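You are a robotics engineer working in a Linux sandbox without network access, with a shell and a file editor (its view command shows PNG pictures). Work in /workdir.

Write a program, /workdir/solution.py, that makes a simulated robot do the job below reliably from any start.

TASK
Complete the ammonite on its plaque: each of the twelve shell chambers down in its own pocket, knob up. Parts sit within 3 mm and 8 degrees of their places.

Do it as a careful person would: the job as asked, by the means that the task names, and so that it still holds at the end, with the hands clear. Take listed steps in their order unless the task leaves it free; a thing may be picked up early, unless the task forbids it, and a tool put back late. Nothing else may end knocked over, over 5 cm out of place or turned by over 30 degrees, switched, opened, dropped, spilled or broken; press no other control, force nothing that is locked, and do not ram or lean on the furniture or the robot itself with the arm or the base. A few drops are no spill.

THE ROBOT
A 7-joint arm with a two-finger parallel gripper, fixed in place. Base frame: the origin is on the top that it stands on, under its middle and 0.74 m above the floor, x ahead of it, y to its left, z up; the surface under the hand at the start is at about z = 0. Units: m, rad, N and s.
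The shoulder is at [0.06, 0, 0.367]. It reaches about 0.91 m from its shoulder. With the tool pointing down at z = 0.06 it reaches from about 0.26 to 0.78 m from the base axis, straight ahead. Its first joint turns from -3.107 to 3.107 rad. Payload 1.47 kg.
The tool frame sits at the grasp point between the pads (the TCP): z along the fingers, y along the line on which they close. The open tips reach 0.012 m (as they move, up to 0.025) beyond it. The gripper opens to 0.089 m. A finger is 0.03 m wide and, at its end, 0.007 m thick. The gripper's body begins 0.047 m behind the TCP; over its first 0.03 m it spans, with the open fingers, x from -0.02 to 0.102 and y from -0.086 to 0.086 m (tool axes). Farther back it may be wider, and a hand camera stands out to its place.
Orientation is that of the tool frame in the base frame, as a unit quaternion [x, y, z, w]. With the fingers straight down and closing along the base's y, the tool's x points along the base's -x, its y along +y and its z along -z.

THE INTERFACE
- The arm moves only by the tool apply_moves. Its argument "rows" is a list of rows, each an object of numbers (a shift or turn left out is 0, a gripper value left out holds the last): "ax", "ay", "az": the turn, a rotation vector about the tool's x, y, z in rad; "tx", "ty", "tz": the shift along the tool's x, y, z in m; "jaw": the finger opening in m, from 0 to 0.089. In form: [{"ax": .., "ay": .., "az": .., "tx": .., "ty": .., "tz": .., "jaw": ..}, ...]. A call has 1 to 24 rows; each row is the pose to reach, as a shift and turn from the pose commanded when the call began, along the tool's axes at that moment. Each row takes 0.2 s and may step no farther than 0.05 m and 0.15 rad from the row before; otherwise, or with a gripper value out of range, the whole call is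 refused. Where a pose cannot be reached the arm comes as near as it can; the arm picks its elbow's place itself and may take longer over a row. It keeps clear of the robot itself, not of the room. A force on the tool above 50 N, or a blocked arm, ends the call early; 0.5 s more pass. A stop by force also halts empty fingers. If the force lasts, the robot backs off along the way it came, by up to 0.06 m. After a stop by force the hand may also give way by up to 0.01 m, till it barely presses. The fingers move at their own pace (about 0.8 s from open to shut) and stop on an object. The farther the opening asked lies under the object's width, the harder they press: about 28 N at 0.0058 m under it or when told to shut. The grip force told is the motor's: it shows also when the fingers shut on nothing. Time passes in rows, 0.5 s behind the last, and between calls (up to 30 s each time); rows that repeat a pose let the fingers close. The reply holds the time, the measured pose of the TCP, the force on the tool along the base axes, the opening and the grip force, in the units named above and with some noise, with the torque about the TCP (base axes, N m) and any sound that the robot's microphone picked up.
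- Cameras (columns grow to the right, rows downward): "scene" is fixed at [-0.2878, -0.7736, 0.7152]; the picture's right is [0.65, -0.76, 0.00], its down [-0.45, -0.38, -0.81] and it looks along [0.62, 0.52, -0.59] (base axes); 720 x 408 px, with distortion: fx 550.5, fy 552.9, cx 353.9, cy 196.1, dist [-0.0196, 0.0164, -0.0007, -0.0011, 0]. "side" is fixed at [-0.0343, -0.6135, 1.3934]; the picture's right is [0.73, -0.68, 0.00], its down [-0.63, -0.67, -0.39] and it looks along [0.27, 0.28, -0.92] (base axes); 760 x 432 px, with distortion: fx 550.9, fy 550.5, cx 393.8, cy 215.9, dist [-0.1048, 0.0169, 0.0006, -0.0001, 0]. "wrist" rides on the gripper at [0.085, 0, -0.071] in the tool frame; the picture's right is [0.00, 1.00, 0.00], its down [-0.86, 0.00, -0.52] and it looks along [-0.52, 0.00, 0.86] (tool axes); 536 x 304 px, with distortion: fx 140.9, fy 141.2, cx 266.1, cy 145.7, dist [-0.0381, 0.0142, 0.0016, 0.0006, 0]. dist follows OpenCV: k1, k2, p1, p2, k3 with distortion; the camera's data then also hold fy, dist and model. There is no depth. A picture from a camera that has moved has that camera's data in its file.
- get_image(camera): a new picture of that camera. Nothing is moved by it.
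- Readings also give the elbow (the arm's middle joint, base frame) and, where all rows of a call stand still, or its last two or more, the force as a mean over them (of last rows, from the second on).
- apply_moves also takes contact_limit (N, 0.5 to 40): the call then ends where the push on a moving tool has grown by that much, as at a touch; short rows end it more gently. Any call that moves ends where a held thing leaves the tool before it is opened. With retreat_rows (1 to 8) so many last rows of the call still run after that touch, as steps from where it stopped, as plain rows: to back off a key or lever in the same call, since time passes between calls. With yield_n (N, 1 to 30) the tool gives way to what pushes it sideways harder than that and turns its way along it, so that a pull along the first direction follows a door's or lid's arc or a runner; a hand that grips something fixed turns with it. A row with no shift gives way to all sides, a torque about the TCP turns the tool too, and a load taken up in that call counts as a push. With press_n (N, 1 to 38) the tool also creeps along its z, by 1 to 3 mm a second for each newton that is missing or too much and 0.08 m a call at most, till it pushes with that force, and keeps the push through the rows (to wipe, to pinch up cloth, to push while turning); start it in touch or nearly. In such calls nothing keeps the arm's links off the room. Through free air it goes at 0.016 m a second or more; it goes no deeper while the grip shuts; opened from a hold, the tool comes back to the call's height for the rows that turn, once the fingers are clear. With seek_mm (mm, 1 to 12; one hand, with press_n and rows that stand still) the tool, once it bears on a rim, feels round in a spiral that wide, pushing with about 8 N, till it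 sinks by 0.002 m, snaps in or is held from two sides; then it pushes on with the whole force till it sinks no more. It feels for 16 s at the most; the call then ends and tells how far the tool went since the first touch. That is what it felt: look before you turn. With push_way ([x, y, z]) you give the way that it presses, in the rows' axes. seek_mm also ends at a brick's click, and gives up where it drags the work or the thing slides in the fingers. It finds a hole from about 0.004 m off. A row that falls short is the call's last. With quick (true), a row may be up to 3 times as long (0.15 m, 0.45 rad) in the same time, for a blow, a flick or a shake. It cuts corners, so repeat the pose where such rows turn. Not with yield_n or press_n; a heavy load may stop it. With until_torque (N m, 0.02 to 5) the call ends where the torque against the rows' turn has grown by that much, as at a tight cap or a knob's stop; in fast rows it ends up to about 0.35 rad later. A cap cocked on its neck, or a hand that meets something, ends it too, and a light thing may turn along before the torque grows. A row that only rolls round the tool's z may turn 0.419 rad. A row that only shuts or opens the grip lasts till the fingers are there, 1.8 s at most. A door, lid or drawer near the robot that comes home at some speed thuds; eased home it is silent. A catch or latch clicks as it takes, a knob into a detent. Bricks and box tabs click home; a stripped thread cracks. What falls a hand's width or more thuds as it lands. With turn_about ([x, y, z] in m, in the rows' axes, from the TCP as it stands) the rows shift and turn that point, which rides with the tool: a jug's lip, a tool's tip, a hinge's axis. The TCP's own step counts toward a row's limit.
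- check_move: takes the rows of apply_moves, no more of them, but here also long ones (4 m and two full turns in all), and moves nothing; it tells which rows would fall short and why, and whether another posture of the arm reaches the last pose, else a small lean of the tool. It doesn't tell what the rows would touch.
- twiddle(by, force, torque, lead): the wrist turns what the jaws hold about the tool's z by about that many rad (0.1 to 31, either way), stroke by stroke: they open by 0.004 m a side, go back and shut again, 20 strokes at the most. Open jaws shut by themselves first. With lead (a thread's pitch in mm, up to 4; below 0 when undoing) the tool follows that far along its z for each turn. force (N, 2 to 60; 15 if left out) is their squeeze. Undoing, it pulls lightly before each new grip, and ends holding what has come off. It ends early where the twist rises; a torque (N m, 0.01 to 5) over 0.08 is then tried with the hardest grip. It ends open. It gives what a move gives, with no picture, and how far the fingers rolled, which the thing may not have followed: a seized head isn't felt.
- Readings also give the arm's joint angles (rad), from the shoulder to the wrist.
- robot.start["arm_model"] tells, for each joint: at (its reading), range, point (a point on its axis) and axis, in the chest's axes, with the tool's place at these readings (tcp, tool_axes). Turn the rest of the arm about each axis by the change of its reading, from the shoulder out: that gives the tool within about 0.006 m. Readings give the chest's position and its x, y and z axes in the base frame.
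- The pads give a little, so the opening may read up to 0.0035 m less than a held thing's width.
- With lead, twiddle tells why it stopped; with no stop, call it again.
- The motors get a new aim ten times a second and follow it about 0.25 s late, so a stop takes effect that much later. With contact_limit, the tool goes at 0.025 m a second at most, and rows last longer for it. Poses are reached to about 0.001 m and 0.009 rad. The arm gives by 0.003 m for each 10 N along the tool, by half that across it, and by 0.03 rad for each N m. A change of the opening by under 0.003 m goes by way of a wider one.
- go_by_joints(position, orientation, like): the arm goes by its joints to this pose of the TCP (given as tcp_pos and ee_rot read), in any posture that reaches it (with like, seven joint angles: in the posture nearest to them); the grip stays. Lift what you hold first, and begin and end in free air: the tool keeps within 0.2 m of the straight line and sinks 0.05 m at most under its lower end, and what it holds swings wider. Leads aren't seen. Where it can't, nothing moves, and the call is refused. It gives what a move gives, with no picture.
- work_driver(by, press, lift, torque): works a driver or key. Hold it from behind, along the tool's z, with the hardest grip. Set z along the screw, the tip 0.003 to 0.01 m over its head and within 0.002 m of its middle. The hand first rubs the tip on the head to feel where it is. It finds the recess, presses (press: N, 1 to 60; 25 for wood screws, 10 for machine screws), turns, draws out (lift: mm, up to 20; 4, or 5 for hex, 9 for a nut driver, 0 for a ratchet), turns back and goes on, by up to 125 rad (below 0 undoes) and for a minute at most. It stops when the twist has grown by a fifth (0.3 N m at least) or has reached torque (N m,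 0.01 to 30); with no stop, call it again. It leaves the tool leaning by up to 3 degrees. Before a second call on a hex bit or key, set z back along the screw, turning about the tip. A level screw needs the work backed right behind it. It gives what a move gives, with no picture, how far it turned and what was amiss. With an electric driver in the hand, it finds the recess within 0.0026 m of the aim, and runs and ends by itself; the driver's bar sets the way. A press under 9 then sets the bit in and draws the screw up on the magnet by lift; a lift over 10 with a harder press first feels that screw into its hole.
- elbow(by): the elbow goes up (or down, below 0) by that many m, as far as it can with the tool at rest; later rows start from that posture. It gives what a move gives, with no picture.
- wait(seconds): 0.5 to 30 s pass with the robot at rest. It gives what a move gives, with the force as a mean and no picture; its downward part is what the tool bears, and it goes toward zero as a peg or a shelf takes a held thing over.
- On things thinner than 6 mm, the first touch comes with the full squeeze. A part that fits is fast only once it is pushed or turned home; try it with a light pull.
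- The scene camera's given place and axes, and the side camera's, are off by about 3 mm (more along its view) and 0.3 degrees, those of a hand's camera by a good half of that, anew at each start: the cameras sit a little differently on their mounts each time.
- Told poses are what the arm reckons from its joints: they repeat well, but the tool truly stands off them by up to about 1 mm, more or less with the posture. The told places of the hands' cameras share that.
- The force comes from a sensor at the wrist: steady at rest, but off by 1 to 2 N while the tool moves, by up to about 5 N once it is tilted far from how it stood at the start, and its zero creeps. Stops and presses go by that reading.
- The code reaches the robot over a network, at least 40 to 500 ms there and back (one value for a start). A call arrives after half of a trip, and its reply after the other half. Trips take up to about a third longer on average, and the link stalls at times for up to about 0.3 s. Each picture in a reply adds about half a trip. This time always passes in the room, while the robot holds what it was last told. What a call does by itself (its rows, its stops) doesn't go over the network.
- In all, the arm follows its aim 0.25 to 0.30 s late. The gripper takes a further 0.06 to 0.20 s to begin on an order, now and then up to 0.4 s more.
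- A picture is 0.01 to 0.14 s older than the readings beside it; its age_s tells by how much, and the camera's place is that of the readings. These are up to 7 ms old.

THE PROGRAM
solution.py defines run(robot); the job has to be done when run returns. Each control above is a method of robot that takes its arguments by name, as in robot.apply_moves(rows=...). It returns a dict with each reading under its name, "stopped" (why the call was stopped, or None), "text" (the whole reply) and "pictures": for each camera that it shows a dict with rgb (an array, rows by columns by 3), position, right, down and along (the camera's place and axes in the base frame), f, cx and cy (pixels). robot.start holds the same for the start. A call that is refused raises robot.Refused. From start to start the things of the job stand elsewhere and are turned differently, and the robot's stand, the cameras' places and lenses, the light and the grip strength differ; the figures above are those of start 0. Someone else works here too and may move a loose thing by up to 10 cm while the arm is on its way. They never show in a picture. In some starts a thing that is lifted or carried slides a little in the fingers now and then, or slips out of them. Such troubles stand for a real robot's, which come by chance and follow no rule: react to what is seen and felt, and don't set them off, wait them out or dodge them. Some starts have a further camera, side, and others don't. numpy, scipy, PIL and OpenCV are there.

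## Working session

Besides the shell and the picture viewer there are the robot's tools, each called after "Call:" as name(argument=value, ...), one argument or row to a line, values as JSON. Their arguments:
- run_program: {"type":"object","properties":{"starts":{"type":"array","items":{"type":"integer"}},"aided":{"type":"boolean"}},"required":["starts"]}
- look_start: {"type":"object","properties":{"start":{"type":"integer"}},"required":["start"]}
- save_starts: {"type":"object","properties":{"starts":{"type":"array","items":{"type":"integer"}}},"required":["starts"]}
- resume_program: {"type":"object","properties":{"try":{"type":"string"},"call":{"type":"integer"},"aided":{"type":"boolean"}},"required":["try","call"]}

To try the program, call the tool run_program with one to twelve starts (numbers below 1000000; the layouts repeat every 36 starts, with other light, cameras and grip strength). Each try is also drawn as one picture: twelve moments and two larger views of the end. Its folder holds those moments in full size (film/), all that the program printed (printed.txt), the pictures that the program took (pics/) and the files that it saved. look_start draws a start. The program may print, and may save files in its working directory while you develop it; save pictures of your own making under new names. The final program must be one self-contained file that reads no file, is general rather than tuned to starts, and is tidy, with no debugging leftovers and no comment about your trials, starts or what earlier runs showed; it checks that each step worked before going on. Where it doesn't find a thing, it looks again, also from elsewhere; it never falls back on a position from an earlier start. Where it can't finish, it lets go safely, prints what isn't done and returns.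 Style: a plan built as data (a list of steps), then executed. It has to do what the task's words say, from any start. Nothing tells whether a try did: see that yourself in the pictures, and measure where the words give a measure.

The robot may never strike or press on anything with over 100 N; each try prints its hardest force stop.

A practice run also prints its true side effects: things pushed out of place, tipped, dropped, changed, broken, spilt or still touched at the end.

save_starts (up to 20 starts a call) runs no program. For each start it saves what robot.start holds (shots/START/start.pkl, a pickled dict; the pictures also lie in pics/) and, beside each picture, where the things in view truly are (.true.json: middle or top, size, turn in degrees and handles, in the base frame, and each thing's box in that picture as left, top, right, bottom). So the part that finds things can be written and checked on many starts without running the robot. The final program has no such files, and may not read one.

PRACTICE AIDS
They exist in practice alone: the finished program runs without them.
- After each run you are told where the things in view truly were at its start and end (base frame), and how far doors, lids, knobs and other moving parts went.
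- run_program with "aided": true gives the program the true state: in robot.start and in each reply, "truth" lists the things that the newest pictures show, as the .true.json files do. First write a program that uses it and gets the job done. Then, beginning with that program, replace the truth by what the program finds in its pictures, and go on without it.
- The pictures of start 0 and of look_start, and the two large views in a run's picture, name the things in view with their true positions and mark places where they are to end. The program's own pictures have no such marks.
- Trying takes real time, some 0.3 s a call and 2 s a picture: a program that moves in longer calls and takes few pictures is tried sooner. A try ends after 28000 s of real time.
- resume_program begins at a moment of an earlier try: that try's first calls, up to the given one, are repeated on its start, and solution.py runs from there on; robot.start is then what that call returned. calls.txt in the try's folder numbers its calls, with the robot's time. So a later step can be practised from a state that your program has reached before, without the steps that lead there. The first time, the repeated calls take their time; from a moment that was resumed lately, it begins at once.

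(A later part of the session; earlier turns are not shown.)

```bash
cd /workdir; cat src/a_head.py src/b_shapes.py src/c_view.py
```

```text
"""Completes the ammonite: sets each of the twelve shell chambers into its pocket, knob up.

The plaque and the chambers are found by fitting models of their edges to pictures.
A chamber is carried by its knob, looked at again over its pocket, and felt into it.
Lengths are in metres and angles in radians; poses are 4 x 4 matrices in the base frame.
"""
import contextlib
import copy
import itertools
from dataclasses import dataclass

import cv2
import numpy as np
from scipy.spatial import ConvexHull
from scipy.spatial.transform import Rotation

UP = np.array([0.0, 0.0, 1.0])


# ---------------------------------------------------------------- poses

def pose_of(place=(0, 0, 0), turn=(0, 0, 0)):
    """A pose from a place and a rotation vector or matrix."""
    pose = np.eye(4)
    pose[:3, 3] = place
    pose[:3, :3] = turn if np.ndim(turn) == 2 else cv2.Rodrigues(np.array(turn, float))[0]
    return pose


def stack_of(places, turns):
    """A stack of poses from places and rotation matrices."""
    poses = np.tile(np.eye(4), (len(turns), 1, 1))
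    poses[:, :3, 3], poses[:, :3, :3] = places, turns
    return poses


def inverse(pose):
    return np.linalg.inv(pose)


def carry(pose, points):
    """Points of the pose's own frame in the outer frame; a stack of poses gives a stack of points."""
    points = np.asarray(points, float)
    if pose.ndim == 2:
        return points @ pose[:3, :3].T + pose[:3, 3]
    return points @ pose[:, :3, :3].transpose(0, 2, 1) + pose[:, None, :3, 3]


def nudged(pose, step):
    """The pose shifted by step[:3] and turned about its own origin by step[3:], in the outer axes."""
    return pose_of(pose[:3, 3] + step[:3], pose_of(turn=step[3:])[:3, :3] @ pose[:3, :3])


def raised(pose, height):
    return pose_of(height * UP) @ pose


def difference(pose, other):
    """The step that takes other to pose."""
    turn = Rotation.from_matrix(pose[:3, :3] @ other[:3, :3].T).as_rotvec()
    return np.r_[pose[:3, 3] - other[:3, 3], turn]


def tilt_of(pose):
    return np.arccos(np.clip(pose[2, 2], -1, 1))


def yaw_of(pose):
    return np.arctan2(pose[1, 0] - pose[0, 1], pose[0, 0] + pose[1, 1])


def wrap(angle):
    return (angle + np.pi) % (2 * np.pi) - np.pi


def unit(vectors):
    return vectors / np.maximum(np.linalg.norm(vectors, axis=-1, keepdims=True), 1e-12)


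def heading(angle):
    return np.stack([np.cos(angle), np.sin(angle), np.zeros(np.shape(angle))], -1)


def at_height(points, height):
    points = np.asarray(points, float)[..., :2]
    return np.concatenate([points, np.full(points.shape[:-1] + (1,), height)], -1)


# ---------------------------------------------------------------- the shapes of the things
# The plaque's frame has its origin on the table under its middle, x along the board.

BOARD_TOP, SLATE_TOP, POCKET_FLOOR, RIM_TOP = 0.009, 0.021, 0.023, 0.031
BOARD = ((0.0, 0.01), (0.39, 0.17))          # middle and half size
SLATE = ((0.0, 0.0), (0.13, 0.125))
SPIRAL_MIDDLE = np.array([0.02078, -0.01787])
FIRST_SEPTUM, SEPTUM_PITCH, SEPTUM_BOW = 2.2006, np.radians(33), 0.076
FIRST_RADIUS, GROWTH = 0.052, 2.2
POCKET_INSET, CHAMBER_INSET = 0.0018, 0.00245
THICKNESS, KNOB_TOP, KNOB_RADIUS = 0.010, 0.0282, 0.0054
COUNT = 12


def spiral(angle, share=1.0, beyond=0.0):
    """A point of the shell; share runs from the whorl within (0) to the whorl's own wall (1)."""
    radius = FIRST_RADIUS * GROWTH ** ((angle - FIRST_SEPTUM) / (2 * np.pi))
    radius = radius * (1 + share * (GROWTH - 1)) / GROWTH + beyond
    return SPIRAL_MIDDLE + np.asarray(radius)[..., None] * heading(angle)[..., :2]


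def sides_of(polygon):
    """Directions and outward normals of the sides of a counter-clockwise polygon."""
    along = unit(np.roll(polygon, -1, 0) - polygon)
    return along, along[:, ::-1] * [1, -1]


def cell(index, inset):
    """The outline of a cell of the shell, drawn in from the middle lines of its walls."""
    share = np.array([0, 1, 2, 3, 3, 3, 3, 2, 1, 0, 0]) / 3
    pitches = index + np.array([0, 0, 0, 0, 1 / 3, 2 / 3, 1, 1, 1, 1, 0.5])
    polygon = spiral(FIRST_SEPTUM + SEPTUM_PITCH * pitches - SEPTUM_BOW * np.sin(np.pi * share), share)
    after = sides_of(polygon)[1]
    before = np.roll(after, 1, 0)
    return polygon - inset * (after + before) / (1 + (after * before).sum(1))[:, None]


def along_outline(polygon, spacing):
    """Points on a polygon's sides, off its corners, with the outward normal at each."""
    points, normals = [], []
    for start, end, normal in zip(polygon, np.roll(polygon, -1, 0), sides_of(polygon)[1]):
        count = max(1, round(np.linalg.norm(end - start) / spacing))
        points += [start + (end - start) * (i + 0.5) / count for i in range(count)]
        normals += [normal] * count
    return np.array(points), np.array(normals)


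def outline_distance(polygon, points):
    """How far points lie outside a polygon; negative inside it."""
    side = np.roll(polygon, -1, 0) - polygon
    offset = np.asarray(points)[..., None, :2] - polygon
    share = np.clip((offset * side).sum(-1) / (side * side).sum(-1), 0, 1)
    distance = np.linalg.norm(offset - share[..., None] * side, axis=-1).min(-1)
    spans = (offset[..., 1] >= 0) != (offset[..., 1] >= side[:, 1])
    left = (side[:, 0] * offset[..., 1] - side[:, 1] * offset[..., 0]) * side[:, 1] > 0
    return np.where((spans & left).sum(-1) % 2, -distance, distance)


def box_distance(points, middle, half):
    """How far points lie outside a box or rectangle; negative inside it."""
    beyond = np.abs(np.asarray(points)[..., :len(middle)] - middle) - half
    return np.linalg.norm(np.maximum(beyond, 0), axis=-1) + np.minimum(beyond.max(-1), 0)


RIM = spiral(FIRST_SEPTUM + np.radians(np.arange(76, 437, 10)), beyond=0.0029)
SHELL_RADIUS = np.linalg.norm(RIM, axis=1).max()
POCKETS = [cell(index, POCKET_INSET) for index in range(COUNT)]
INLAYS = [cell(index, 0.00143 * 1.042 ** index) for index in range(-10, 0)]


class Shell:
    """The edges of the plaque's pale wall tops. Pockets in `filled` are left out."""

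    def __init__(self, filled=()):
        outlines = [(RIM, 1)] + [(inlay, -1) for inlay in INLAYS]
        outlines += [(POCKETS[index], -1) for index in range(COUNT) if index not in filled]
        samples = [(along_outline(polygon, 0.005), sign) for polygon, sign in outlines]
        self.points = at_height(np.concatenate([points for (points, _), _ in samples]), RIM_TOP)
        darker = at_height(np.concatenate([sign * normals for (_, normals), sign in samples]), 0)
        self.tangents = np.cross(UP, darker)

    def edges(self, eyes):
        """As for a chamber; seen from above, each edge is paler to its left."""
        return self.points[None], self.tangents[None], np.ones((1, len(self.points)), bool)


class Chamber:
    """A loose shell chamber. Its frame lies under its knob and has the plaque's axes once it is seated."""

    def __init__(self, index):
        self.index = index
        outline = cell(index, CHAMBER_INSET)
        following = np.roll(outline, -1, 0)
        areas = outline[:, 0] * following[:, 1] - outline[:, 1] * following[:, 0]
        middle = areas @ (outline + following) / (3 * areas.sum())
        self.seat = pose_of([*middle, POCKET_FLOOR])
        self.outline = outline - middle
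        self.radius = np.linalg.norm(self.outline, axis=1).max()
        self.rim, normals = along_outline(self.outline, 0.002 + 0.05 * self.radius)
        self.normals = at_height(normals, 0)
        self.ring = heading(np.arange(14) * np.pi / 7)
        self.corners = np.r_[at_height(self.outline, 0), at_height(self.outline, THICKNESS),
                             at_height(KNOB_RADIUS * self.ring, KNOB_TOP)]
        self.core = at_height(0.78 * self.rim, 0.7 * THICKNESS)
        self.skin = np.r_[self.corners, at_height(self.rim[::2], 0), at_height(self.rim[::2], THICKNESS),
                          at_height(KNOB_RADIUS * self.ring[::2], (THICKNESS + KNOB_TOP) / 2)]

    def behind_knob(self, points, eyes):
        ray = eyes - points
        rise = np.where(np.abs(ray[..., 2]) < 1e-6, 1e-6, ray[..., 2])
        enter, leave = np.sort([(THICKNESS - points[..., 2]) / rise, (KNOB_TOP - points[..., 2]) / rise], axis=0)
        nearest = -(points[..., :2] * ray[..., :2]).sum(-1) / np.maximum((ray[..., :2] ** 2).sum(-1), 1e-9)
        nearest = np.clip(nearest, np.maximum(enter, 0), np.maximum(leave, 0))
        offset = points[..., :2] + nearest[..., None] * ray[..., :2]
        return (leave > 1e-4) & (np.linalg.norm(offset, axis=-1) < KNOB_RADIUS + 0.0008)

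    def behind_body(self, points, eyes):
        hidden, low = np.zeros(points.shape[:2], bool), eyes[:, 0, 2] < THICKNESS
        ray = eyes[low] - points[low]
        share = (THICKNESS - points[low, :, 2:]) / np.minimum(ray[..., 2:], -1e-6)
        hidden[low] = outline_distance(self.outline, points[low] + share * ray) < 0.0008
        return hidden

    def edges(self, eyes):
        """For a stack of eyes in the chamber's frame: edge points, their directions, and which of them are in sight."""
        eyes = eyes[:, None]
        height, steepness = eyes[..., 2], np.abs(unit(eyes)[..., 2])
        top, cap = at_height(self.rim, THICKNESS), at_height(KNOB_RADIUS * self.ring, KNOB_TOP)
        facing, front = (unit(eyes - top) * self.normals).sum(-1), (unit(eyes - cap) * self.ring).sum(-1)
        along, around = np.cross(UP, self.normals), np.cross(UP, self.ring)
        turned = ((eyes[..., :2] - self.outline) * sides_of(self.outline)[1]).sum(-1) > 0
        flanks = KNOB_RADIUS * unit(np.cross(UP, eyes)) * [[1], [-1]]
        body = [(top, along, (facing > 0) | (height > THICKNESS)), (at_height(top, 0), along, (facing > 0.15) | (height < 0))]
        body += [(at_height(self.outline, level), UP, (turned != np.roll(turned, 1, 1)) & (steepness < 0.85))
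                 for level in (0.3 * THICKNESS, 0.7 * THICKNESS)]
        knob = [(cap, around, (front > 0) | (height > KNOB_TOP)),
                (at_height(cap, THICKNESS), around, (front > 0.15) & (height > THICKNESS))]
        knob += [(at_height(flanks, level), UP, steepness < 0.95) for level in np.arange(0.013, KNOB_TOP, 0.004)]
        parts = []
        for group, behind in ((body, self.behind_knob), (knob, self.behind_body)):
            spread = [np.broadcast_arrays(points, tangents, seen[..., None]) for points, tangents, seen in group]
            points, tangents, seen = (np.concatenate(part, axis=1) for part in zip(*spread))
            parts.append((points, tangents, seen[..., 0] & ~behind(points, eyes)))
        return [np.concatenate(part, axis=1) for part in zip(*parts)]


class Knob(Chamber):
    """The edges of a chamber's knob alone: what tells a filled pocket from an empty one."""

    def edges(self, eyes):
        points, tangents, seen = super().edges(eyes)
        return points, tangents, seen & (points[..., 2] > THICKNESS + 0.001)


CHAMBERS = [Chamber(index) for index in range(COUNT)]


# ---------------------------------------------------------------- pictures

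FINGER_HALF_WIDTH, FINGER_THICKNESS = 0.015, 0.007
CAMERA_IN_TOOL = pose_of([0.085, 0, -0.071], Rotation.from_euler("xyz", [-31.13, 0, 90], degrees=True).as_matrix())
DARK = 0.002                                  # light below this level is mostly grain
COLOUR_AXES = np.array([[1, 1, 1], [1.5, 0, -1.5], [-1.2, 2.4, -1.2]], np.float32).T / 3 ** 0.5


def tip_reach(jaw):
    """How far the fingertips reach beyond the TCP at an opening."""
    return np.sqrt(0.055 ** 2 - (jaw / 2 - 0.009) ** 2) - 0.030


def disc(size):
    return cv2.getStructuringElement(cv2.MORPH_ELLIPSE, (size, size))


def camera_pose(picture):
    axes = np.array([picture["right"], picture["down"], picture["along"]], float).T
    return pose_of(picture["position"], Rotation.from_matrix(axes).as_matrix())


class View:
    """A picture with its camera. A hand camera's view also knows the tool's pose and opening."""

    def __init__(self, picture, tool=None, jaw=None, mount=CAMERA_IN_TOOL):
        self.focal = np.array([picture["f"], picture.get("fy", picture["f"])])
        self.centre = np.array([picture["cx"], picture["cy"]])
        self.bend = np.array(picture.get("dist", np.zeros(5)), float)
        self.light = cv2.GaussianBlur((np.asarray(picture["rgb"], np.float32) / 255) ** 2.2, (0, 0), 0.5)
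        self.size = np.array(self.light.shape[1::-1])
        self.tool, self.jaw, self.masks = tool, jaw, {}
        self.pose = camera_pose(picture) if tool is None else tool @ mount
        level = np.log(self.light + DARK) @ COLOUR_AXES
        ripple = np.linalg.norm(cv2.GaussianBlur(level, (0, 0), 0.6) - cv2.GaussianBlur(level, (0, 0), 1.2), axis=-1)
        shade = cv2.GaussianBlur(level[..., 0], (0, 0), 2)
        bands = np.array_split(np.argsort(shade, axis=None)[::4], 10)
        self.shades = [shade.flat[band].mean() for band in bands]
        self.grains = np.maximum.accumulate([np.percentile(ripple.flat[band], 35) for band in bands[::-1]])[::-1]

    def grain(self, shade):
        """The picture's grain, as a step in level, where it is of a given shade."""
        return np.interp(shade, self.shades, self.grains) + 0.005

    @property
    def eye(self):
        return self.pose[:3, 3]

    def from_tool(self):
        """The same view, in the tool's frame."""
        other = copy.copy(self)
        other.tool, other.pose = np.eye(4), inverse(self.tool) @ self.pose
        return other

    def pixels(self, local):
        """Where points of the camera's frame fall in the picture; far outside it for those out of view."""
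        depth = np.maximum(local[..., 2], 1e-3)
        x, y = local[..., 0] / depth, local[..., 1] / depth
        square = np.minimum(x * x + y * y, 1.5 * ((self.size / 2 / self.focal) ** 2).sum())
        k1, k2, p1, p2, k3 = self.bend
        gain = 1 + square * (k1 + square * (k2 + square * k3))
        bent = np.stack([x * gain + 2 * p1 * x * y + p2 * (square + 2 * x * x),
                         y * gain + p1 * (square + 2 * y * y) + 2 * p2 * x * y], -1)
        return np.where(local[..., 2:] > 0.01, np.clip(bent * self.focal + self.centre, -9999, 9999), -9999)

    def project(self, points):
        return self.pixels((points - self.eye) @ self.pose[:3, :3])

    def sample(self, pixels, image=None, blend=cv2.INTER_LINEAR):
        """The values of an image of this view (the light, by default) at a grid of pixels."""
        image = self.light if image is None else image
        return cv2.remap(image, pixels.astype(np.float32), None, blend, borderMode=cv2.BORDER_REPLICATE)

    def hand_outlines(self):
        """The convex outlines in the picture of the fingers, their links and the gripper's body."""
        tip, inner = tip_reach(self.jaw), self.jaw / 2
        boxes = [[(-0.025, 0.025), (-0.055, 0.055), (-0.047, -0.06)]]
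        for side in (1, -1):
            boxes.append([(-0.015, 0.015), (side * inner, side * (inner + FINGER_THICKNESS)), (tip, tip - 0.014)])
            boxes.append([(-0.015, 0.015), (side * inner, side * (inner + 0.012)), (tip - 0.014, tip - 0.04)])
            boxes.append([(-0.015, 0.015), (side * inner, side * (inner + 0.045)), (tip - 0.04, -0.07)])
        return [cv2.convexHull(self.project(carry(self.tool, list(itertools.product(*box)))).astype(np.float32))
                for box in boxes]

    def free(self, margin=2):
        """A mask of the pixels that are off the picture's border and off the hand."""
        if margin not in self.masks:
            mask = np.zeros(self.light.shape[:2], np.uint8)
            mask[1:-1, 1:-1] = 1
            for outline in [] if self.tool is None else self.hand_outlines():
                cv2.fillConvexPoly(mask, np.round(outline * 8).astype(np.int32), 0, shift=3)
            self.masks[margin] = cv2.erode(mask, disc(2 * margin + 1))
        return self.masks[margin]

    def shows(self, pixels, mask):
        column, row = np.moveaxis(np.clip(np.round(pixels), 0, self.size - 1).astype(int), -1, 0)
        return mask[row, column] > 0


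def floor_grid(frame, half, cell_size, height):
    """Points of a level grid about a frame's origin; rows run along its y and columns along its x."""
    x, y = (np.arange(-round(h / cell_size), round(h / cell_size) + 1) * cell_size for h in half)
    return carry(frame, at_height(np.stack(np.meshgrid(x, y), -1), height))


# ---------------------------------------------------------------- fitting models to edges

@dataclass
class Edges:
    """What a view shows along a model's edges, one entry for each point in sight."""
    points: np.ndarray      # base frame
    slopes: np.ndarray      # pixels across the edge for each metre that the point moves
    misses: np.ndarray      # pixels from the model's edge to the one in the picture
    weights: np.ndarray     # 0 where no edge shows, up to 1 for a plain one

    def rows(self, origin):
        """How the misses depend on a step of the model about an origin."""
        return np.c_[self.slopes, np.cross(self.points - origin, self.slopes)]

    def agreement(self, tolerance=1.0):
        return self.weights * np.exp(-0.5 * (self.misses / tolerance) ** 2)


def find_edges(view, mask, model, pose, reach):
    """Looks across each edge of a model, up to reach pixels to either side, for a step in colour."""
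    (points,), (tangents,), (seen,) = model.edges(carry(inverse(pose), [view.eye]))
    points, tangents = carry(pose, points), tangents @ pose[:3, :3].T
    seen = seen & view.shows(view.project(points), mask)
    points, tangents = points[seen], tangents[seen]
    if not len(points):
        return Edges(points, points, np.zeros(0), np.zeros(0))
    pixels = view.project(points)
    motion = (view.project(points[:, None] + 1e-5 * np.eye(3)) - pixels[:, None]) / 1e-5
    along = unit(np.einsum("nk,nkp->np", tangents, motion))
    across = along[:, ::-1] * [-1, 1]
    offsets = np.arange(-round(2 * reach) - 7, round(2 * reach) + 8) / 2
    line = pixels[:, None] + offsets[:, None] * across[:, None]
    profile = sum(view.sample(line + shift * along[:, None], blend=cv2.INTER_CUBIC) for shift in (-1.2, 0, 1.2)) / 3
    profile = np.maximum(profile, 0) + DARK

    # A soft shadow is a broad slope, so only what is steeper than its surroundings counts.
    level = np.log(profile)
    step = level[:, 7:-5] - level[:, 5:-7]
    sharp = (step - (level[:, 12:] - level[:, :-12]) / 6) @ COLOUR_AXES
    if isinstance(model, Shell):
        strength = np.maximum(-sharp[..., 0], 0)
    else:
        strength = np.minimum(np.linalg.norm(sharp, axis=-1), np.linalg.norm(step @ COLOUR_AXES, axis=-1))
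    offsets = offsets[6:-6]
    peaks = (strength[:, 1:-1] >= strength[:, :-2]) & (strength[:, 1:-1] >= strength[:, 2:])
    peaks &= view.shows(line[:, 7:-7], mask)
    appeal = peaks * np.minimum(strength[:, 1:-1], 0.5) * np.exp(-0.5 * (offsets[1:-1] / (0.7 * reach)) ** 2)
    best = appeal.argmax(1) + 1
    index = np.arange(len(points))

    # Blur acts on the light itself, so the edge lies where the light, not its logarithm, is steepest.
    window = profile[index[:, None], best[:, None] + 6 + np.arange(-4, 5)]
    rise = (window[:, 2:] - window[:, :-2]) / window.mean(1, keepdims=True)
    rise = (rise * unit(rise[:, 2:5].sum(1))[:, None]).sum(-1)
    summit = rise[:, 1:-1].argmax(1) + 1
    before, middle, after = (rise[index, summit + shift] for shift in (-1, 0, 1))
    fraction = np.clip(0.5 * (after - before) / np.maximum(2 * middle - before - after, 1e-6), -0.5, 0.5)
    misses = offsets[best] + (summit - 3 + fraction) / 2
    grain = view.grain(np.log(window).mean(1) @ COLOUR_AXES[:, 0])
    weights = (appeal.max(1) > 0) * np.clip((strength[index, best] / grain - 3) / 4, 0, 1)
    return Edges(points, np.einsum("nkp,np->nk", motion, across), misses, weights)


def normal_equations(rows, edges, reach):
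    weights = edges.weights / (1 + (edges.misses / (0.3 * reach)) ** 2) ** 2 / (0.2 * reach) ** 2
    return (rows.T * weights) @ rows, rows.T @ (weights * edges.misses)


@dataclass
class Fit:
    pose: np.ndarray
    scores: np.ndarray      # for each view, the share of the model's edges in sight that it bears out
    counts: np.ndarray      # for each view, the number of edge points in sight
    spread: np.ndarray      # covariance of the pose, as a step

    @property
    def score(self):
        return (self.scores * self.counts).sum() / max(self.counts.sum(), 1)


def fit_pose(model, pose, views, doubt, reaches, masks=None, expected=None):
    """Draws a model onto the edges in some views, from a pose that is trusted within doubt (six figures)."""
    masks = masks or [view.free() for view in views]
    expected = pose if expected is None else expected
    trust = np.diag(1 / np.square(doubt)) if np.ndim(doubt) == 1 else np.linalg.inv(doubt)
    for reach in reaches:
        stiffness, pull = trust.copy(), trust @ difference(expected, pose)
        found = [find_edges(view, mask, model, pose, reach) for view, mask in zip(views, masks)]
        for edges in found:
            matrix, vector = normal_equations(edges.rows(pose[:3, 3]), edges, reach)
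            stiffness, pull = stiffness + matrix, pull + vector
        pose = nudged(pose, np.linalg.solve(stiffness, pull))
    counts = np.array([len(edges.points) for edges in found])
    scores = np.array([edges.agreement().sum() for edges in found]) / np.maximum(counts, 1)
    return Fit(pose, scores, counts, np.linalg.inv(stiffness))
```

```bash
cd /workdir; cat src/d_plaque.py src/e_room.py
```

```text
# ---------------------------------------------------------------- finding the plaque

def relief(level):
    """Keeps the detail of a level image of about a wall's width."""
    return cv2.GaussianBlur(level, (0, 0), 0.8) - cv2.GaussianBlur(level, (0, 0), 5)


def spot_plaque(view, cell_size=0.003):
    """The best match of the shell's pattern anywhere on the table in a view: (likeness, pose)."""
    grid = floor_grid(pose_of([0.2, 0, 0]), (0.66, 0.8), cell_size, RIM_TOP)
    pixels = view.project(grid)
    level = np.log(view.sample(pixels, view.light[..., 0] + view.light[..., 1]) + 4 * DARK)
    seen = cv2.erode(view.shows(pixels, view.free()).astype(np.float32), np.ones((5, 5)))
    grain = np.random.default_rng(0).normal(0, 0.1, level.shape).astype(np.float32)
    detail = np.clip(relief(level), -0.5, 0.5) * seen + grain
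    half = round(0.12 / cell_size)
    best = (-1, None)
    for yaw in np.radians(np.arange(0, 360, 4)):
        turn = pose_of(turn=yaw * UP)[:2, :2]
        pattern = np.zeros((4 * (2 * half + 1),) * 2, np.float32)
        for outlines, shade in (([RIM], 1.0), (POCKETS, 0.0), (INLAYS, 0.4)):
            corners = [np.round((outline @ turn.T / cell_size + half) * 4 + 1.5).astype(np.int32) for outline in outlines]
            cv2.fillPoly(pattern, corners, shade)
        pattern = relief(cv2.resize(pattern, None, fx=0.25, fy=0.25, interpolation=cv2.INTER_AREA))
        _, likeness, _, (column, row) = cv2.minMaxLoc(cv2.matchTemplate(detail, pattern, cv2.TM_CCOEFF_NORMED))
        if likeness > best[0]:
            best = (likeness, pose_of(at_height(grid[row + half, column + half], 0), yaw * UP))
    return best


def calibrate(plaque, views, filled=()):
    """Fits the plaque and the hand camera's mount to views from several sides: (plaque, mount, score)."""
    shell, mount = Shell(filled), CAMERA_IN_TOOL
    trust = np.diag(1 / np.square([0.02, 0.02, 1e-5, 1e-5, 1e-5, 0.1] + [0.002] * 3 + [0.001] * 3))
    for reach in (6, 6, 4, 4, 3, 3, 2, 2, 1.5, 1.5):
        stiffness, pull = trust.copy(), trust @ np.r_[np.zeros(6), difference(CAMERA_IN_TOOL, mount)]
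        agreement = []
        for view in views:
            view.pose = view.tool @ mount
            edges = find_edges(view, view.free(), shell, plaque, reach)
            rows = np.c_[edges.rows(plaque[:3, 3]), -edges.rows(view.eye) @ np.kron(np.eye(2), view.tool[:3, :3])]
            matrix, vector = normal_equations(rows, edges, reach)
            stiffness, pull = stiffness + matrix / 10, pull + vector / 10
            agreement.append(edges.agreement())
        step = np.linalg.solve(stiffness, pull)
        plaque, mount = nudged(plaque, step[:6]), nudged(mount, step[6:])
    for view in views:
        view.pose, view.masks = view.tool @ mount, {}
    return plaque, mount, np.concatenate(agreement + [[0]]).mean()



def pale_colour(plaque, views):
    """The colour in which the plaque's broad pale end shows."""
    angles, shares = np.meshgrid(FIRST_SEPTUM + np.radians(np.arange(402, 432, 3)), np.linspace(0.2, 0.8, 5))
    points = carry(plaque, at_height(spiral(angles, shares), RIM_TOP))
    return np.median([view.sample(view.project(points)) for view in views], axis=(0, 1, 2))


# ---------------------------------------------------------------- keeping clear

FIRST_AXIS = np.array([0.06, 0.0, 0.0])
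SHOULDER = np.array([0.06, 0.0, 0.367])
OPEN = 0.089
OVER_KNOBS = POCKET_FLOOR + KNOB_TOP + 0.005
PLATE = ((0.0, 0.04, 0.085), (0.138, 0.172, 0.015))
POSTS = (((0.0, 0.0), 0.11, 0.07), ((0.06, 0.0), 0.065, 0.45), ((-0.10, 0.17), 0.045, 2.0))     # place, radius, height
BACK_WALL = ((0.0, 0.87, 0.0), (2.0, 0.5, 0.33))
LAUNDRY = ((-0.74, 0.0, 0.0), (0.3, 0.4, 0.065))


def hand_balls(jaw):
    """The hand as balls in the tool's frame: x, y, z and radius."""
    tip, inner = tip_reach(jaw), jaw / 2
    finger = [(inner, tip), (inner + FINGER_THICKNESS, tip), (inner, tip - 0.012), (inner + FINGER_THICKNESS, tip - 0.01),
              (inner + 0.012, tip - 0.016), (inner + 0.012, tip - 0.03)]
    balls = [(x, side * y, z, 0) for x in np.linspace(-1, 1, 5) * FINGER_HALF_WIDTH for y, z in finger for side in (1, -1)]
    for side in (1, -1):
        balls += [(0, side * (inner + 0.012), -0.03, 0.018), (0, side * (inner + 0.025), -0.055, 0.024),
                  (0, side * 0.03, -0.07, 0.03), (0, side * 0.025, -0.12, 0.042)]
    balls += [(0.092, 0, -0.082, 0.025), (0.06, 0, -0.11, 0.02), (-0.045, 0, -0.095, 0.032),
              (0, 0, -0.19, 0.055), (0, 0, -0.26, 0.06)]
    return np.array(balls)


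def cylinder_distance(points, radius, bottom, top):
    radial = np.stack([np.hypot(points[..., 0], points[..., 1]), points[..., 2]], -1)
    return box_distance(radial, (0, (bottom + top) / 2), (radius, (top - bottom) / 2))


class Room:
    """Where things are, as far as is known."""

    def __init__(self, plaque):
        self.board = self.plaque = plaque
        self.pale = np.ones(3)
        self.loose = {}         # chamber's index: pose
        self.seated = set()

    def seat(self, index):
        return self.plaque @ CHAMBERS[index].seat

    @property
    def top(self):
        """A height that no chamber reaches."""
        return max([OVER_KNOBS] + [carry(pose, CHAMBERS[index].corners)[:, 2].max() + 0.004 for index, pose in self.loose.items()])

    def ground(self, points):
        """The height of the shell, slate, board or table under points."""
        local, on_board = carry(inverse(self.plaque), points), box_distance(carry(inverse(self.board), points), *BOARD) < 0
        return np.select([outline_distance(RIM, local) < 0, box_distance(local, *SLATE) < 0, on_board],
                         [RIM_TOP, SLATE_TOP, BOARD_TOP], 0.0)

    def over_shell(self, point):
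        return np.linalg.norm((point - self.plaque[:3, 3])[:2]) < SHELL_RADIUS + 0.02

    def headroom(self, points):
        """How far points are from the table, the board and the plaque."""
        local = carry(inverse(self.plaque), points)
        return np.min([box_distance(carry(inverse(self.board), points), (*BOARD[0], 0), (*BOARD[1], BOARD_TOP)),
                       box_distance(local, (*SLATE[0], 0), (*SLATE[1], SLATE_TOP)),
                       cylinder_distance(local, SHELL_RADIUS, 0, RIM_TOP), local[..., 2]], axis=0)

    def clearance(self, tools, balls, but=None, aloft=False):
        """For each pose of a stack, the least gap between balls that ride on the tool and the room.

        Aloft, the balls have to stay above all chambers; else they may pass between them.
        """
        points = carry(tools, balls[:, :3])
        local = carry(inverse(self.board), points)
        gaps = [points[..., 2] - self.top if aloft else self.headroom(points), box_distance(points, *PLATE) - 0.003,
                box_distance(local, *BACK_WALL), box_distance(local, *LAUNDRY) + 0.005]
        gaps += [cylinder_distance(points - at_height(place, 0), radius, 0, top) for place, radius, top in POSTS]
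        for index, pose in {} if aloft else {**self.loose, **{index: self.seat(index) for index in self.seated}}.items():
            if index != but and np.linalg.norm(tools[:, :3, 3] - pose[:3, 3], axis=1).min() < 0.25:
                own = carry(inverse(pose), points)
                gaps.append(cylinder_distance(own, KNOB_RADIUS + 0.001, 0, KNOB_TOP))
                if index in self.loose:
                    gaps.append(cylinder_distance(own, CHAMBERS[index].radius, 0, THICKNESS))
        return (np.min(gaps, axis=0) - balls[:, 3]).min(1)


# ---------------------------------------------------------------- moving the arm

POINTING_DOWN = np.diag([-1.0, 1.0, -1.0])
ROW_SHIFT, ROW_TURN, CALL_ROWS = 0.042, 0.138, 24
NO_LOAD = np.zeros((0, 4))


def polar(tools, twist_near=np.pi):
    """A stack of tool poses as seen from the first joint: radius, bearing, height, lean (two figures) and twist."""
    offset = tools[:, :3, 3] - FIRST_AXIS
    bearing = np.arctan2(offset[:, 1], offset[:, 0])
    turn = Rotation.from_rotvec(-bearing[:, None] * UP) * Rotation.from_matrix(tools[:, :3, :3] @ POINTING_DOWN)
    back = turn.apply(UP)
    lean = unit(np.cross(UP, back)) * np.arccos(np.clip(back[:, 2:], -1, 1))
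    twist = (Rotation.from_rotvec(-lean) * turn).as_rotvec()[:, 2]
    return np.c_[np.hypot(*offset.T[:2]), bearing, offset[:, 2], lean[:, :2], twist_near + wrap(twist - twist_near)]


def from_polar(figures):
    radius, bearing, height, _, _, twist = figures.T
    turn = (Rotation.from_rotvec(bearing[:, None] * UP) * Rotation.from_rotvec(at_height(figures[:, 3:5], 0))
            * Rotation.from_rotvec(twist[:, None] * UP))
    return stack_of(FIRST_AXIS + radius[:, None] * heading(bearing) + height[:, None] * UP, turn.as_matrix() @ POINTING_DOWN)


def wrist_of(tools):
    """Where the wrist is for a stack of tool poses, from the shoulder."""
    fingers = tools[:, :3, 2]
    flange = tools[:, :3, 3] - 0.247 * fingers
    across = unit(np.cross(UP, flange - FIRST_AXIS))
    return flange - 0.076 * unit(np.cross(fingers, across)) - SHOULDER


def cramping(tools):
    """How tightly the arm is folded for a stack of tool poses: 0 with room to spare, 1 at its limit."""
    return np.maximum(0.21 - np.linalg.norm(wrist_of(tools), axis=1), 0) / 0.06


def within_reach(tools):
    """A quick guess at which poses of a stack the arm can take."""
    figures, wrist = polar(tools), wrist_of(tools)
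    outward = (wrist * heading(figures[:, 1])).sum(1)
    return ((cramping(tools) < 1) & (np.linalg.norm(wrist, axis=1) < 0.635) & (outward > 0.12)
            & (np.abs(figures[:, 5] - np.pi) < np.pi - 0.3))


def sweep(stations):
    """Poses through polar stations, each within a row's step of the one before."""
    figures = []
    for start, end in zip(stations, stations[1:]):
        change = np.abs(end - start)
        shift = np.linalg.norm([change[0], change[1] * max(start[0], end[0]), change[2]])
        turn = np.hypot(*change[3:5]) + change[1] + change[5]
        if max(shift, turn) > 1e-4:
            figures.append(np.linspace(start, end, 1 + int(np.ceil(max(shift / ROW_SHIFT, turn / ROW_TURN))))[1:])
    return from_polar(np.concatenate(figures or [stations[-1:]]))


def find_route(room, balls, start, goal):
    """Poses from polar figures to a goal, high enough to pass over the things; None if there is no way."""
    end = polar(goal[None])[0]
    for height, (near, far) in itertools.product((0, 0.12, 0.16, 0.22), ((0, 1), (0.28, 0.48), (0.35, 0.42))):
        high = np.maximum([start, end], [0, -9, height, -9, -9, -9])
        wide = np.c_[np.clip(high[:, 0], near, far), high[:, 1:]]
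        poses = sweep([start, high[0], *wide, high[1], end])
        slack = min(0, room.clearance(from_polar(start[None]), balls, aloft=True)[0])
        swung = cramping(poses) * (np.abs(polar(poses)[:, 5] - [[start[5]], [end[5]]]).min(0) > 0.3)
        if room.clearance(poses, balls, aloft=True).min() >= slack and swung.max() < 0.3:
            return poses
    return None


class Trouble(Exception):
    """A step did not work out."""


class Slipped(Trouble):
    """The chamber has left the fingers."""


class Arm:
    """The robot, with its latest readings."""

    def __init__(self, robot):
        self.robot, self.mount, self.carrying = robot, CAMERA_IN_TOOL, False
        self.note(robot.start)

    def note(self, reading):
        self.reading = reading
        self.tool = pose_of(reading["tcp_pos"], Rotation.from_quat(reading["ee_rot"]).as_matrix())
        self.jaw = reading["gripper_width"]
        if self.carrying and self.jaw < KNOB_RADIUS:
            self.carrying = False
            raise Slipped("it slipped out of the fingers")

    def stance(self):
        """The tool's polar figures, with the twist that the wrist really has."""
        joints = self.reading["joint angles"]
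        return polar(self.tool[None], np.pi - joints[6] - joints[4] * np.cos(joints[5]))[0]

    def rows(self, poses, jaw=None):
        """Poses as rows from where the tool stands; their turns count on past half a turn."""
        rows, last = [], np.zeros(3)
        for step in inverse(self.tool) @ np.asarray(poses):
            turn = Rotation.from_matrix(step[:3, :3]).as_rotvec()
            last = min((turn, turn - 2 * np.pi * unit(turn)), key=lambda option: np.linalg.norm(option - last))
            rows.append(dict(zip(("tx", "ty", "tz", "ax", "ay", "az"), [*step[:3, 3].tolist(), *last.tolist()])))
        return rows if jaw is None else [{**row, "jaw": float(jaw)} for row in rows]

    def can_follow(self, poses, then=()):
        every = -(-len(poses) // (CALL_ROWS - len(then)))
        try:
            return "every row is in reach" in self.robot.check_move(rows=self.rows([*poses[::-every][::-1], *then]))["text"]
        except self.robot.Refused:
            return False

    def follow(self, poses, jaw=None, **options):
        """Moves through poses and says whether the tool got to the last one."""
        for first in range(0, len(poses), CALL_ROWS):
            part = poses[first:first + CALL_ROWS]
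            self.note(self.robot.apply_moves(rows=self.rows(part, jaw), **options))
            miss = difference(part[-1], self.tool)
            if self.reading["stopped"] or np.linalg.norm(miss[:3]) > 0.008 or np.linalg.norm(miss[3:]) > 0.025:
                return False
        return True

    def line(self, goal, step=0.02, then=(), **options):
        """Moves straight to a goal and on through some further poses."""
        change = difference(goal, self.tool)
        count = 1 + int(max(np.linalg.norm(change[:3]) / step, np.linalg.norm(change[3:]) / 0.08))
        return self.follow([nudged(self.tool, change * (row + 1) / count) for row in range(count)] + list(then), **options)

    def set_jaw(self, jaw):
        self.carrying = False
        self.follow([self.tool] * 2, jaw)

    def rise(self, height, load=NO_LOAD):
        """Moves straight up till the hand and its load are above a height."""
        balls = np.r_[hand_balls(self.jaw), load]
        lack = height - (carry(self.tool, balls[:, :3])[:, 2] - balls[:, 3]).min()
        if lack > 0.001:
            self.line(raised(self.tool, lack), step=0.012)

    def view_of(self, picture):
        """A hand camera's picture as a view; its axes tell the tool's turn more finely than the readings do."""
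        self.tool = pose_of(self.tool[:3, 3], camera_pose(picture)[:3, :3] @ CAMERA_IN_TOOL[:3, :3].T)
        return View(picture, self.tool, self.jaw, self.mount)

    def look(self, camera="wrist"):
        picture = self.robot.get_image(camera=camera)["pictures"][camera]
        return self.view_of(picture) if camera == "wrist" else View(picture)

    def unwind(self, room, load=NO_LOAD):
        """Swings the elbow back over the hand, a little at a time and only where there is room to spare."""
        for _ in range(4):
            radius, _, _, *lean, _ = self.stance()
            joints = np.array(self.reading["joint angles"])
            roomy = room.clearance(self.tool[None], np.r_[hand_balls(self.jaw), load], aloft=True)[0] > 0.008
            if abs(joints[2]) < 0.3 or not (roomy and 0.26 < radius < 0.62 and np.hypot(*lean) < 0.4):
                return
            joints[[0, 2]] += np.clip(joints[2], -0.6, 0.6) * np.array([1, -1])
            try:
                self.note(self.robot.go_by_joints(position=self.tool[:3, 3].tolist(), like=joints.tolist(),
                                                  orientation=Rotation.from_matrix(self.tool[:3, :3]).as_quat().tolist()))
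            except self.robot.Refused:
                return

    def route(self, room, goal, jaw=None, load=NO_LOAD, then=()):
        """Goes to a goal by a clear route, if there is one from which some further poses are in reach; says whether."""
        poses = find_route(room, np.r_[hand_balls(self.jaw), hand_balls(jaw or self.jaw), load], self.stance(), goal)
        return poses is not None and self.can_follow(poses, then) and self.follow([*poses, goal], jaw)

    def stand_off(self, room, toward, load=NO_LOAD):
        """Takes an easy posture over the table, at the bearing and twist of some polar figures."""
        radius, bearing, height, _, _, twist = toward
        figures = [np.clip(radius, 0.33, 0.55), bearing, max(height, 0.14), 0, 0, np.clip(twist, 0.4, 2 * np.pi - 0.4)]
        if self.route(room, from_polar(np.array([figures]))[0], load=load):
            self.unwind(room, load)

    def travel(self, room, goal, jaw=None, load=NO_LOAD, then=()):
        """As route, but by way of an easy posture where the arm has to fold tightly or did not get through."""
        end = polar(goal[None])[0]
        askew = abs(end[5] - self.stance()[5]) > 0.6 or abs(self.reading["joint angles"][2]) > 0.4
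        if askew and cramping(np.array([goal, *then])).max() > 0.3:
            self.stand_off(room, end, load)
        start = self.tool
        if self.route(room, goal, jaw, load, then):
            return True
        if start is not self.tool:
            self.stand_off(room, self.stance(), load)
        return False

    def look_at(self, room, target, depth, aheads, unlike=()):
        """A view of a target from the handiest free place that differs from some earlier views; None if there is none."""
        self.unwind(room)
        _, bearing, *_ = polar(pose_of(target)[None])[0]
        options = np.array(list(itertools.product((0, 0.3, 0.6, 0.85, -0.35), np.radians(np.arange(25, 340, 15)),
                                                  aheads, (1, 1.2, 1.45))))
        lean, twist, ahead, scale = options.T
        zero = np.zeros(len(options))
        tools = from_polar(np.c_[zero, zero + bearing, zero, zero, lean, twist])
        sight = np.einsum("nij,nj->ni", tools[:, :3, :3], np.c_[-ahead, zero, zero + depth] * scale[:, None])
        tools[:, :3, 3] = target - sight - tools[:, :3, :3] @ CAMERA_IN_TOOL[:3, 3]
        good = within_reach(tools) & (room.clearance(tools, hand_balls(OPEN), aloft=True) > 0.004)
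        good &= ~behind_robot(target - sight, target)
        for view in unlike:
            good &= (np.linalg.norm(unit(sight) - unit(target - view.eye), axis=1) > 0.38) | (
                np.linalg.norm(tools[:, :3, 0] - view.tool[:3, 0], axis=1) > 1.2)
        cost = 4 * np.abs(lean) + 2 * cramping(tools) + 5 * (scale - 1) + 0.3 * np.abs(polar(tools)[:, 5] - self.stance()[5]) + ahead
        for choice in np.flatnonzero(good)[np.argsort(cost[good])][:36:3]:
            if self.travel(room, tools[choice], OPEN):
                return self.look()
        return None


def behind_robot(eyes, targets):
    """Whether the robot's base is in the line of sight."""
    rays = (eyes - targets) / np.maximum((eyes - targets)[..., 2:], 0.01)
    points = np.array([targets + rays * np.minimum(height - targets[..., 2:], (eyes - targets)[..., 2:])
                       for height in (0.02, 0.07, 0.1, 0.15, 0.2, 0.27)])
    gaps = [box_distance(points, *PLATE)]
    gaps += [cylinder_distance(points - at_height(place, 0), radius, 0, top) for place, radius, top in POSTS]
    return np.min(gaps, axis=(0, 1)) < 0.008
```

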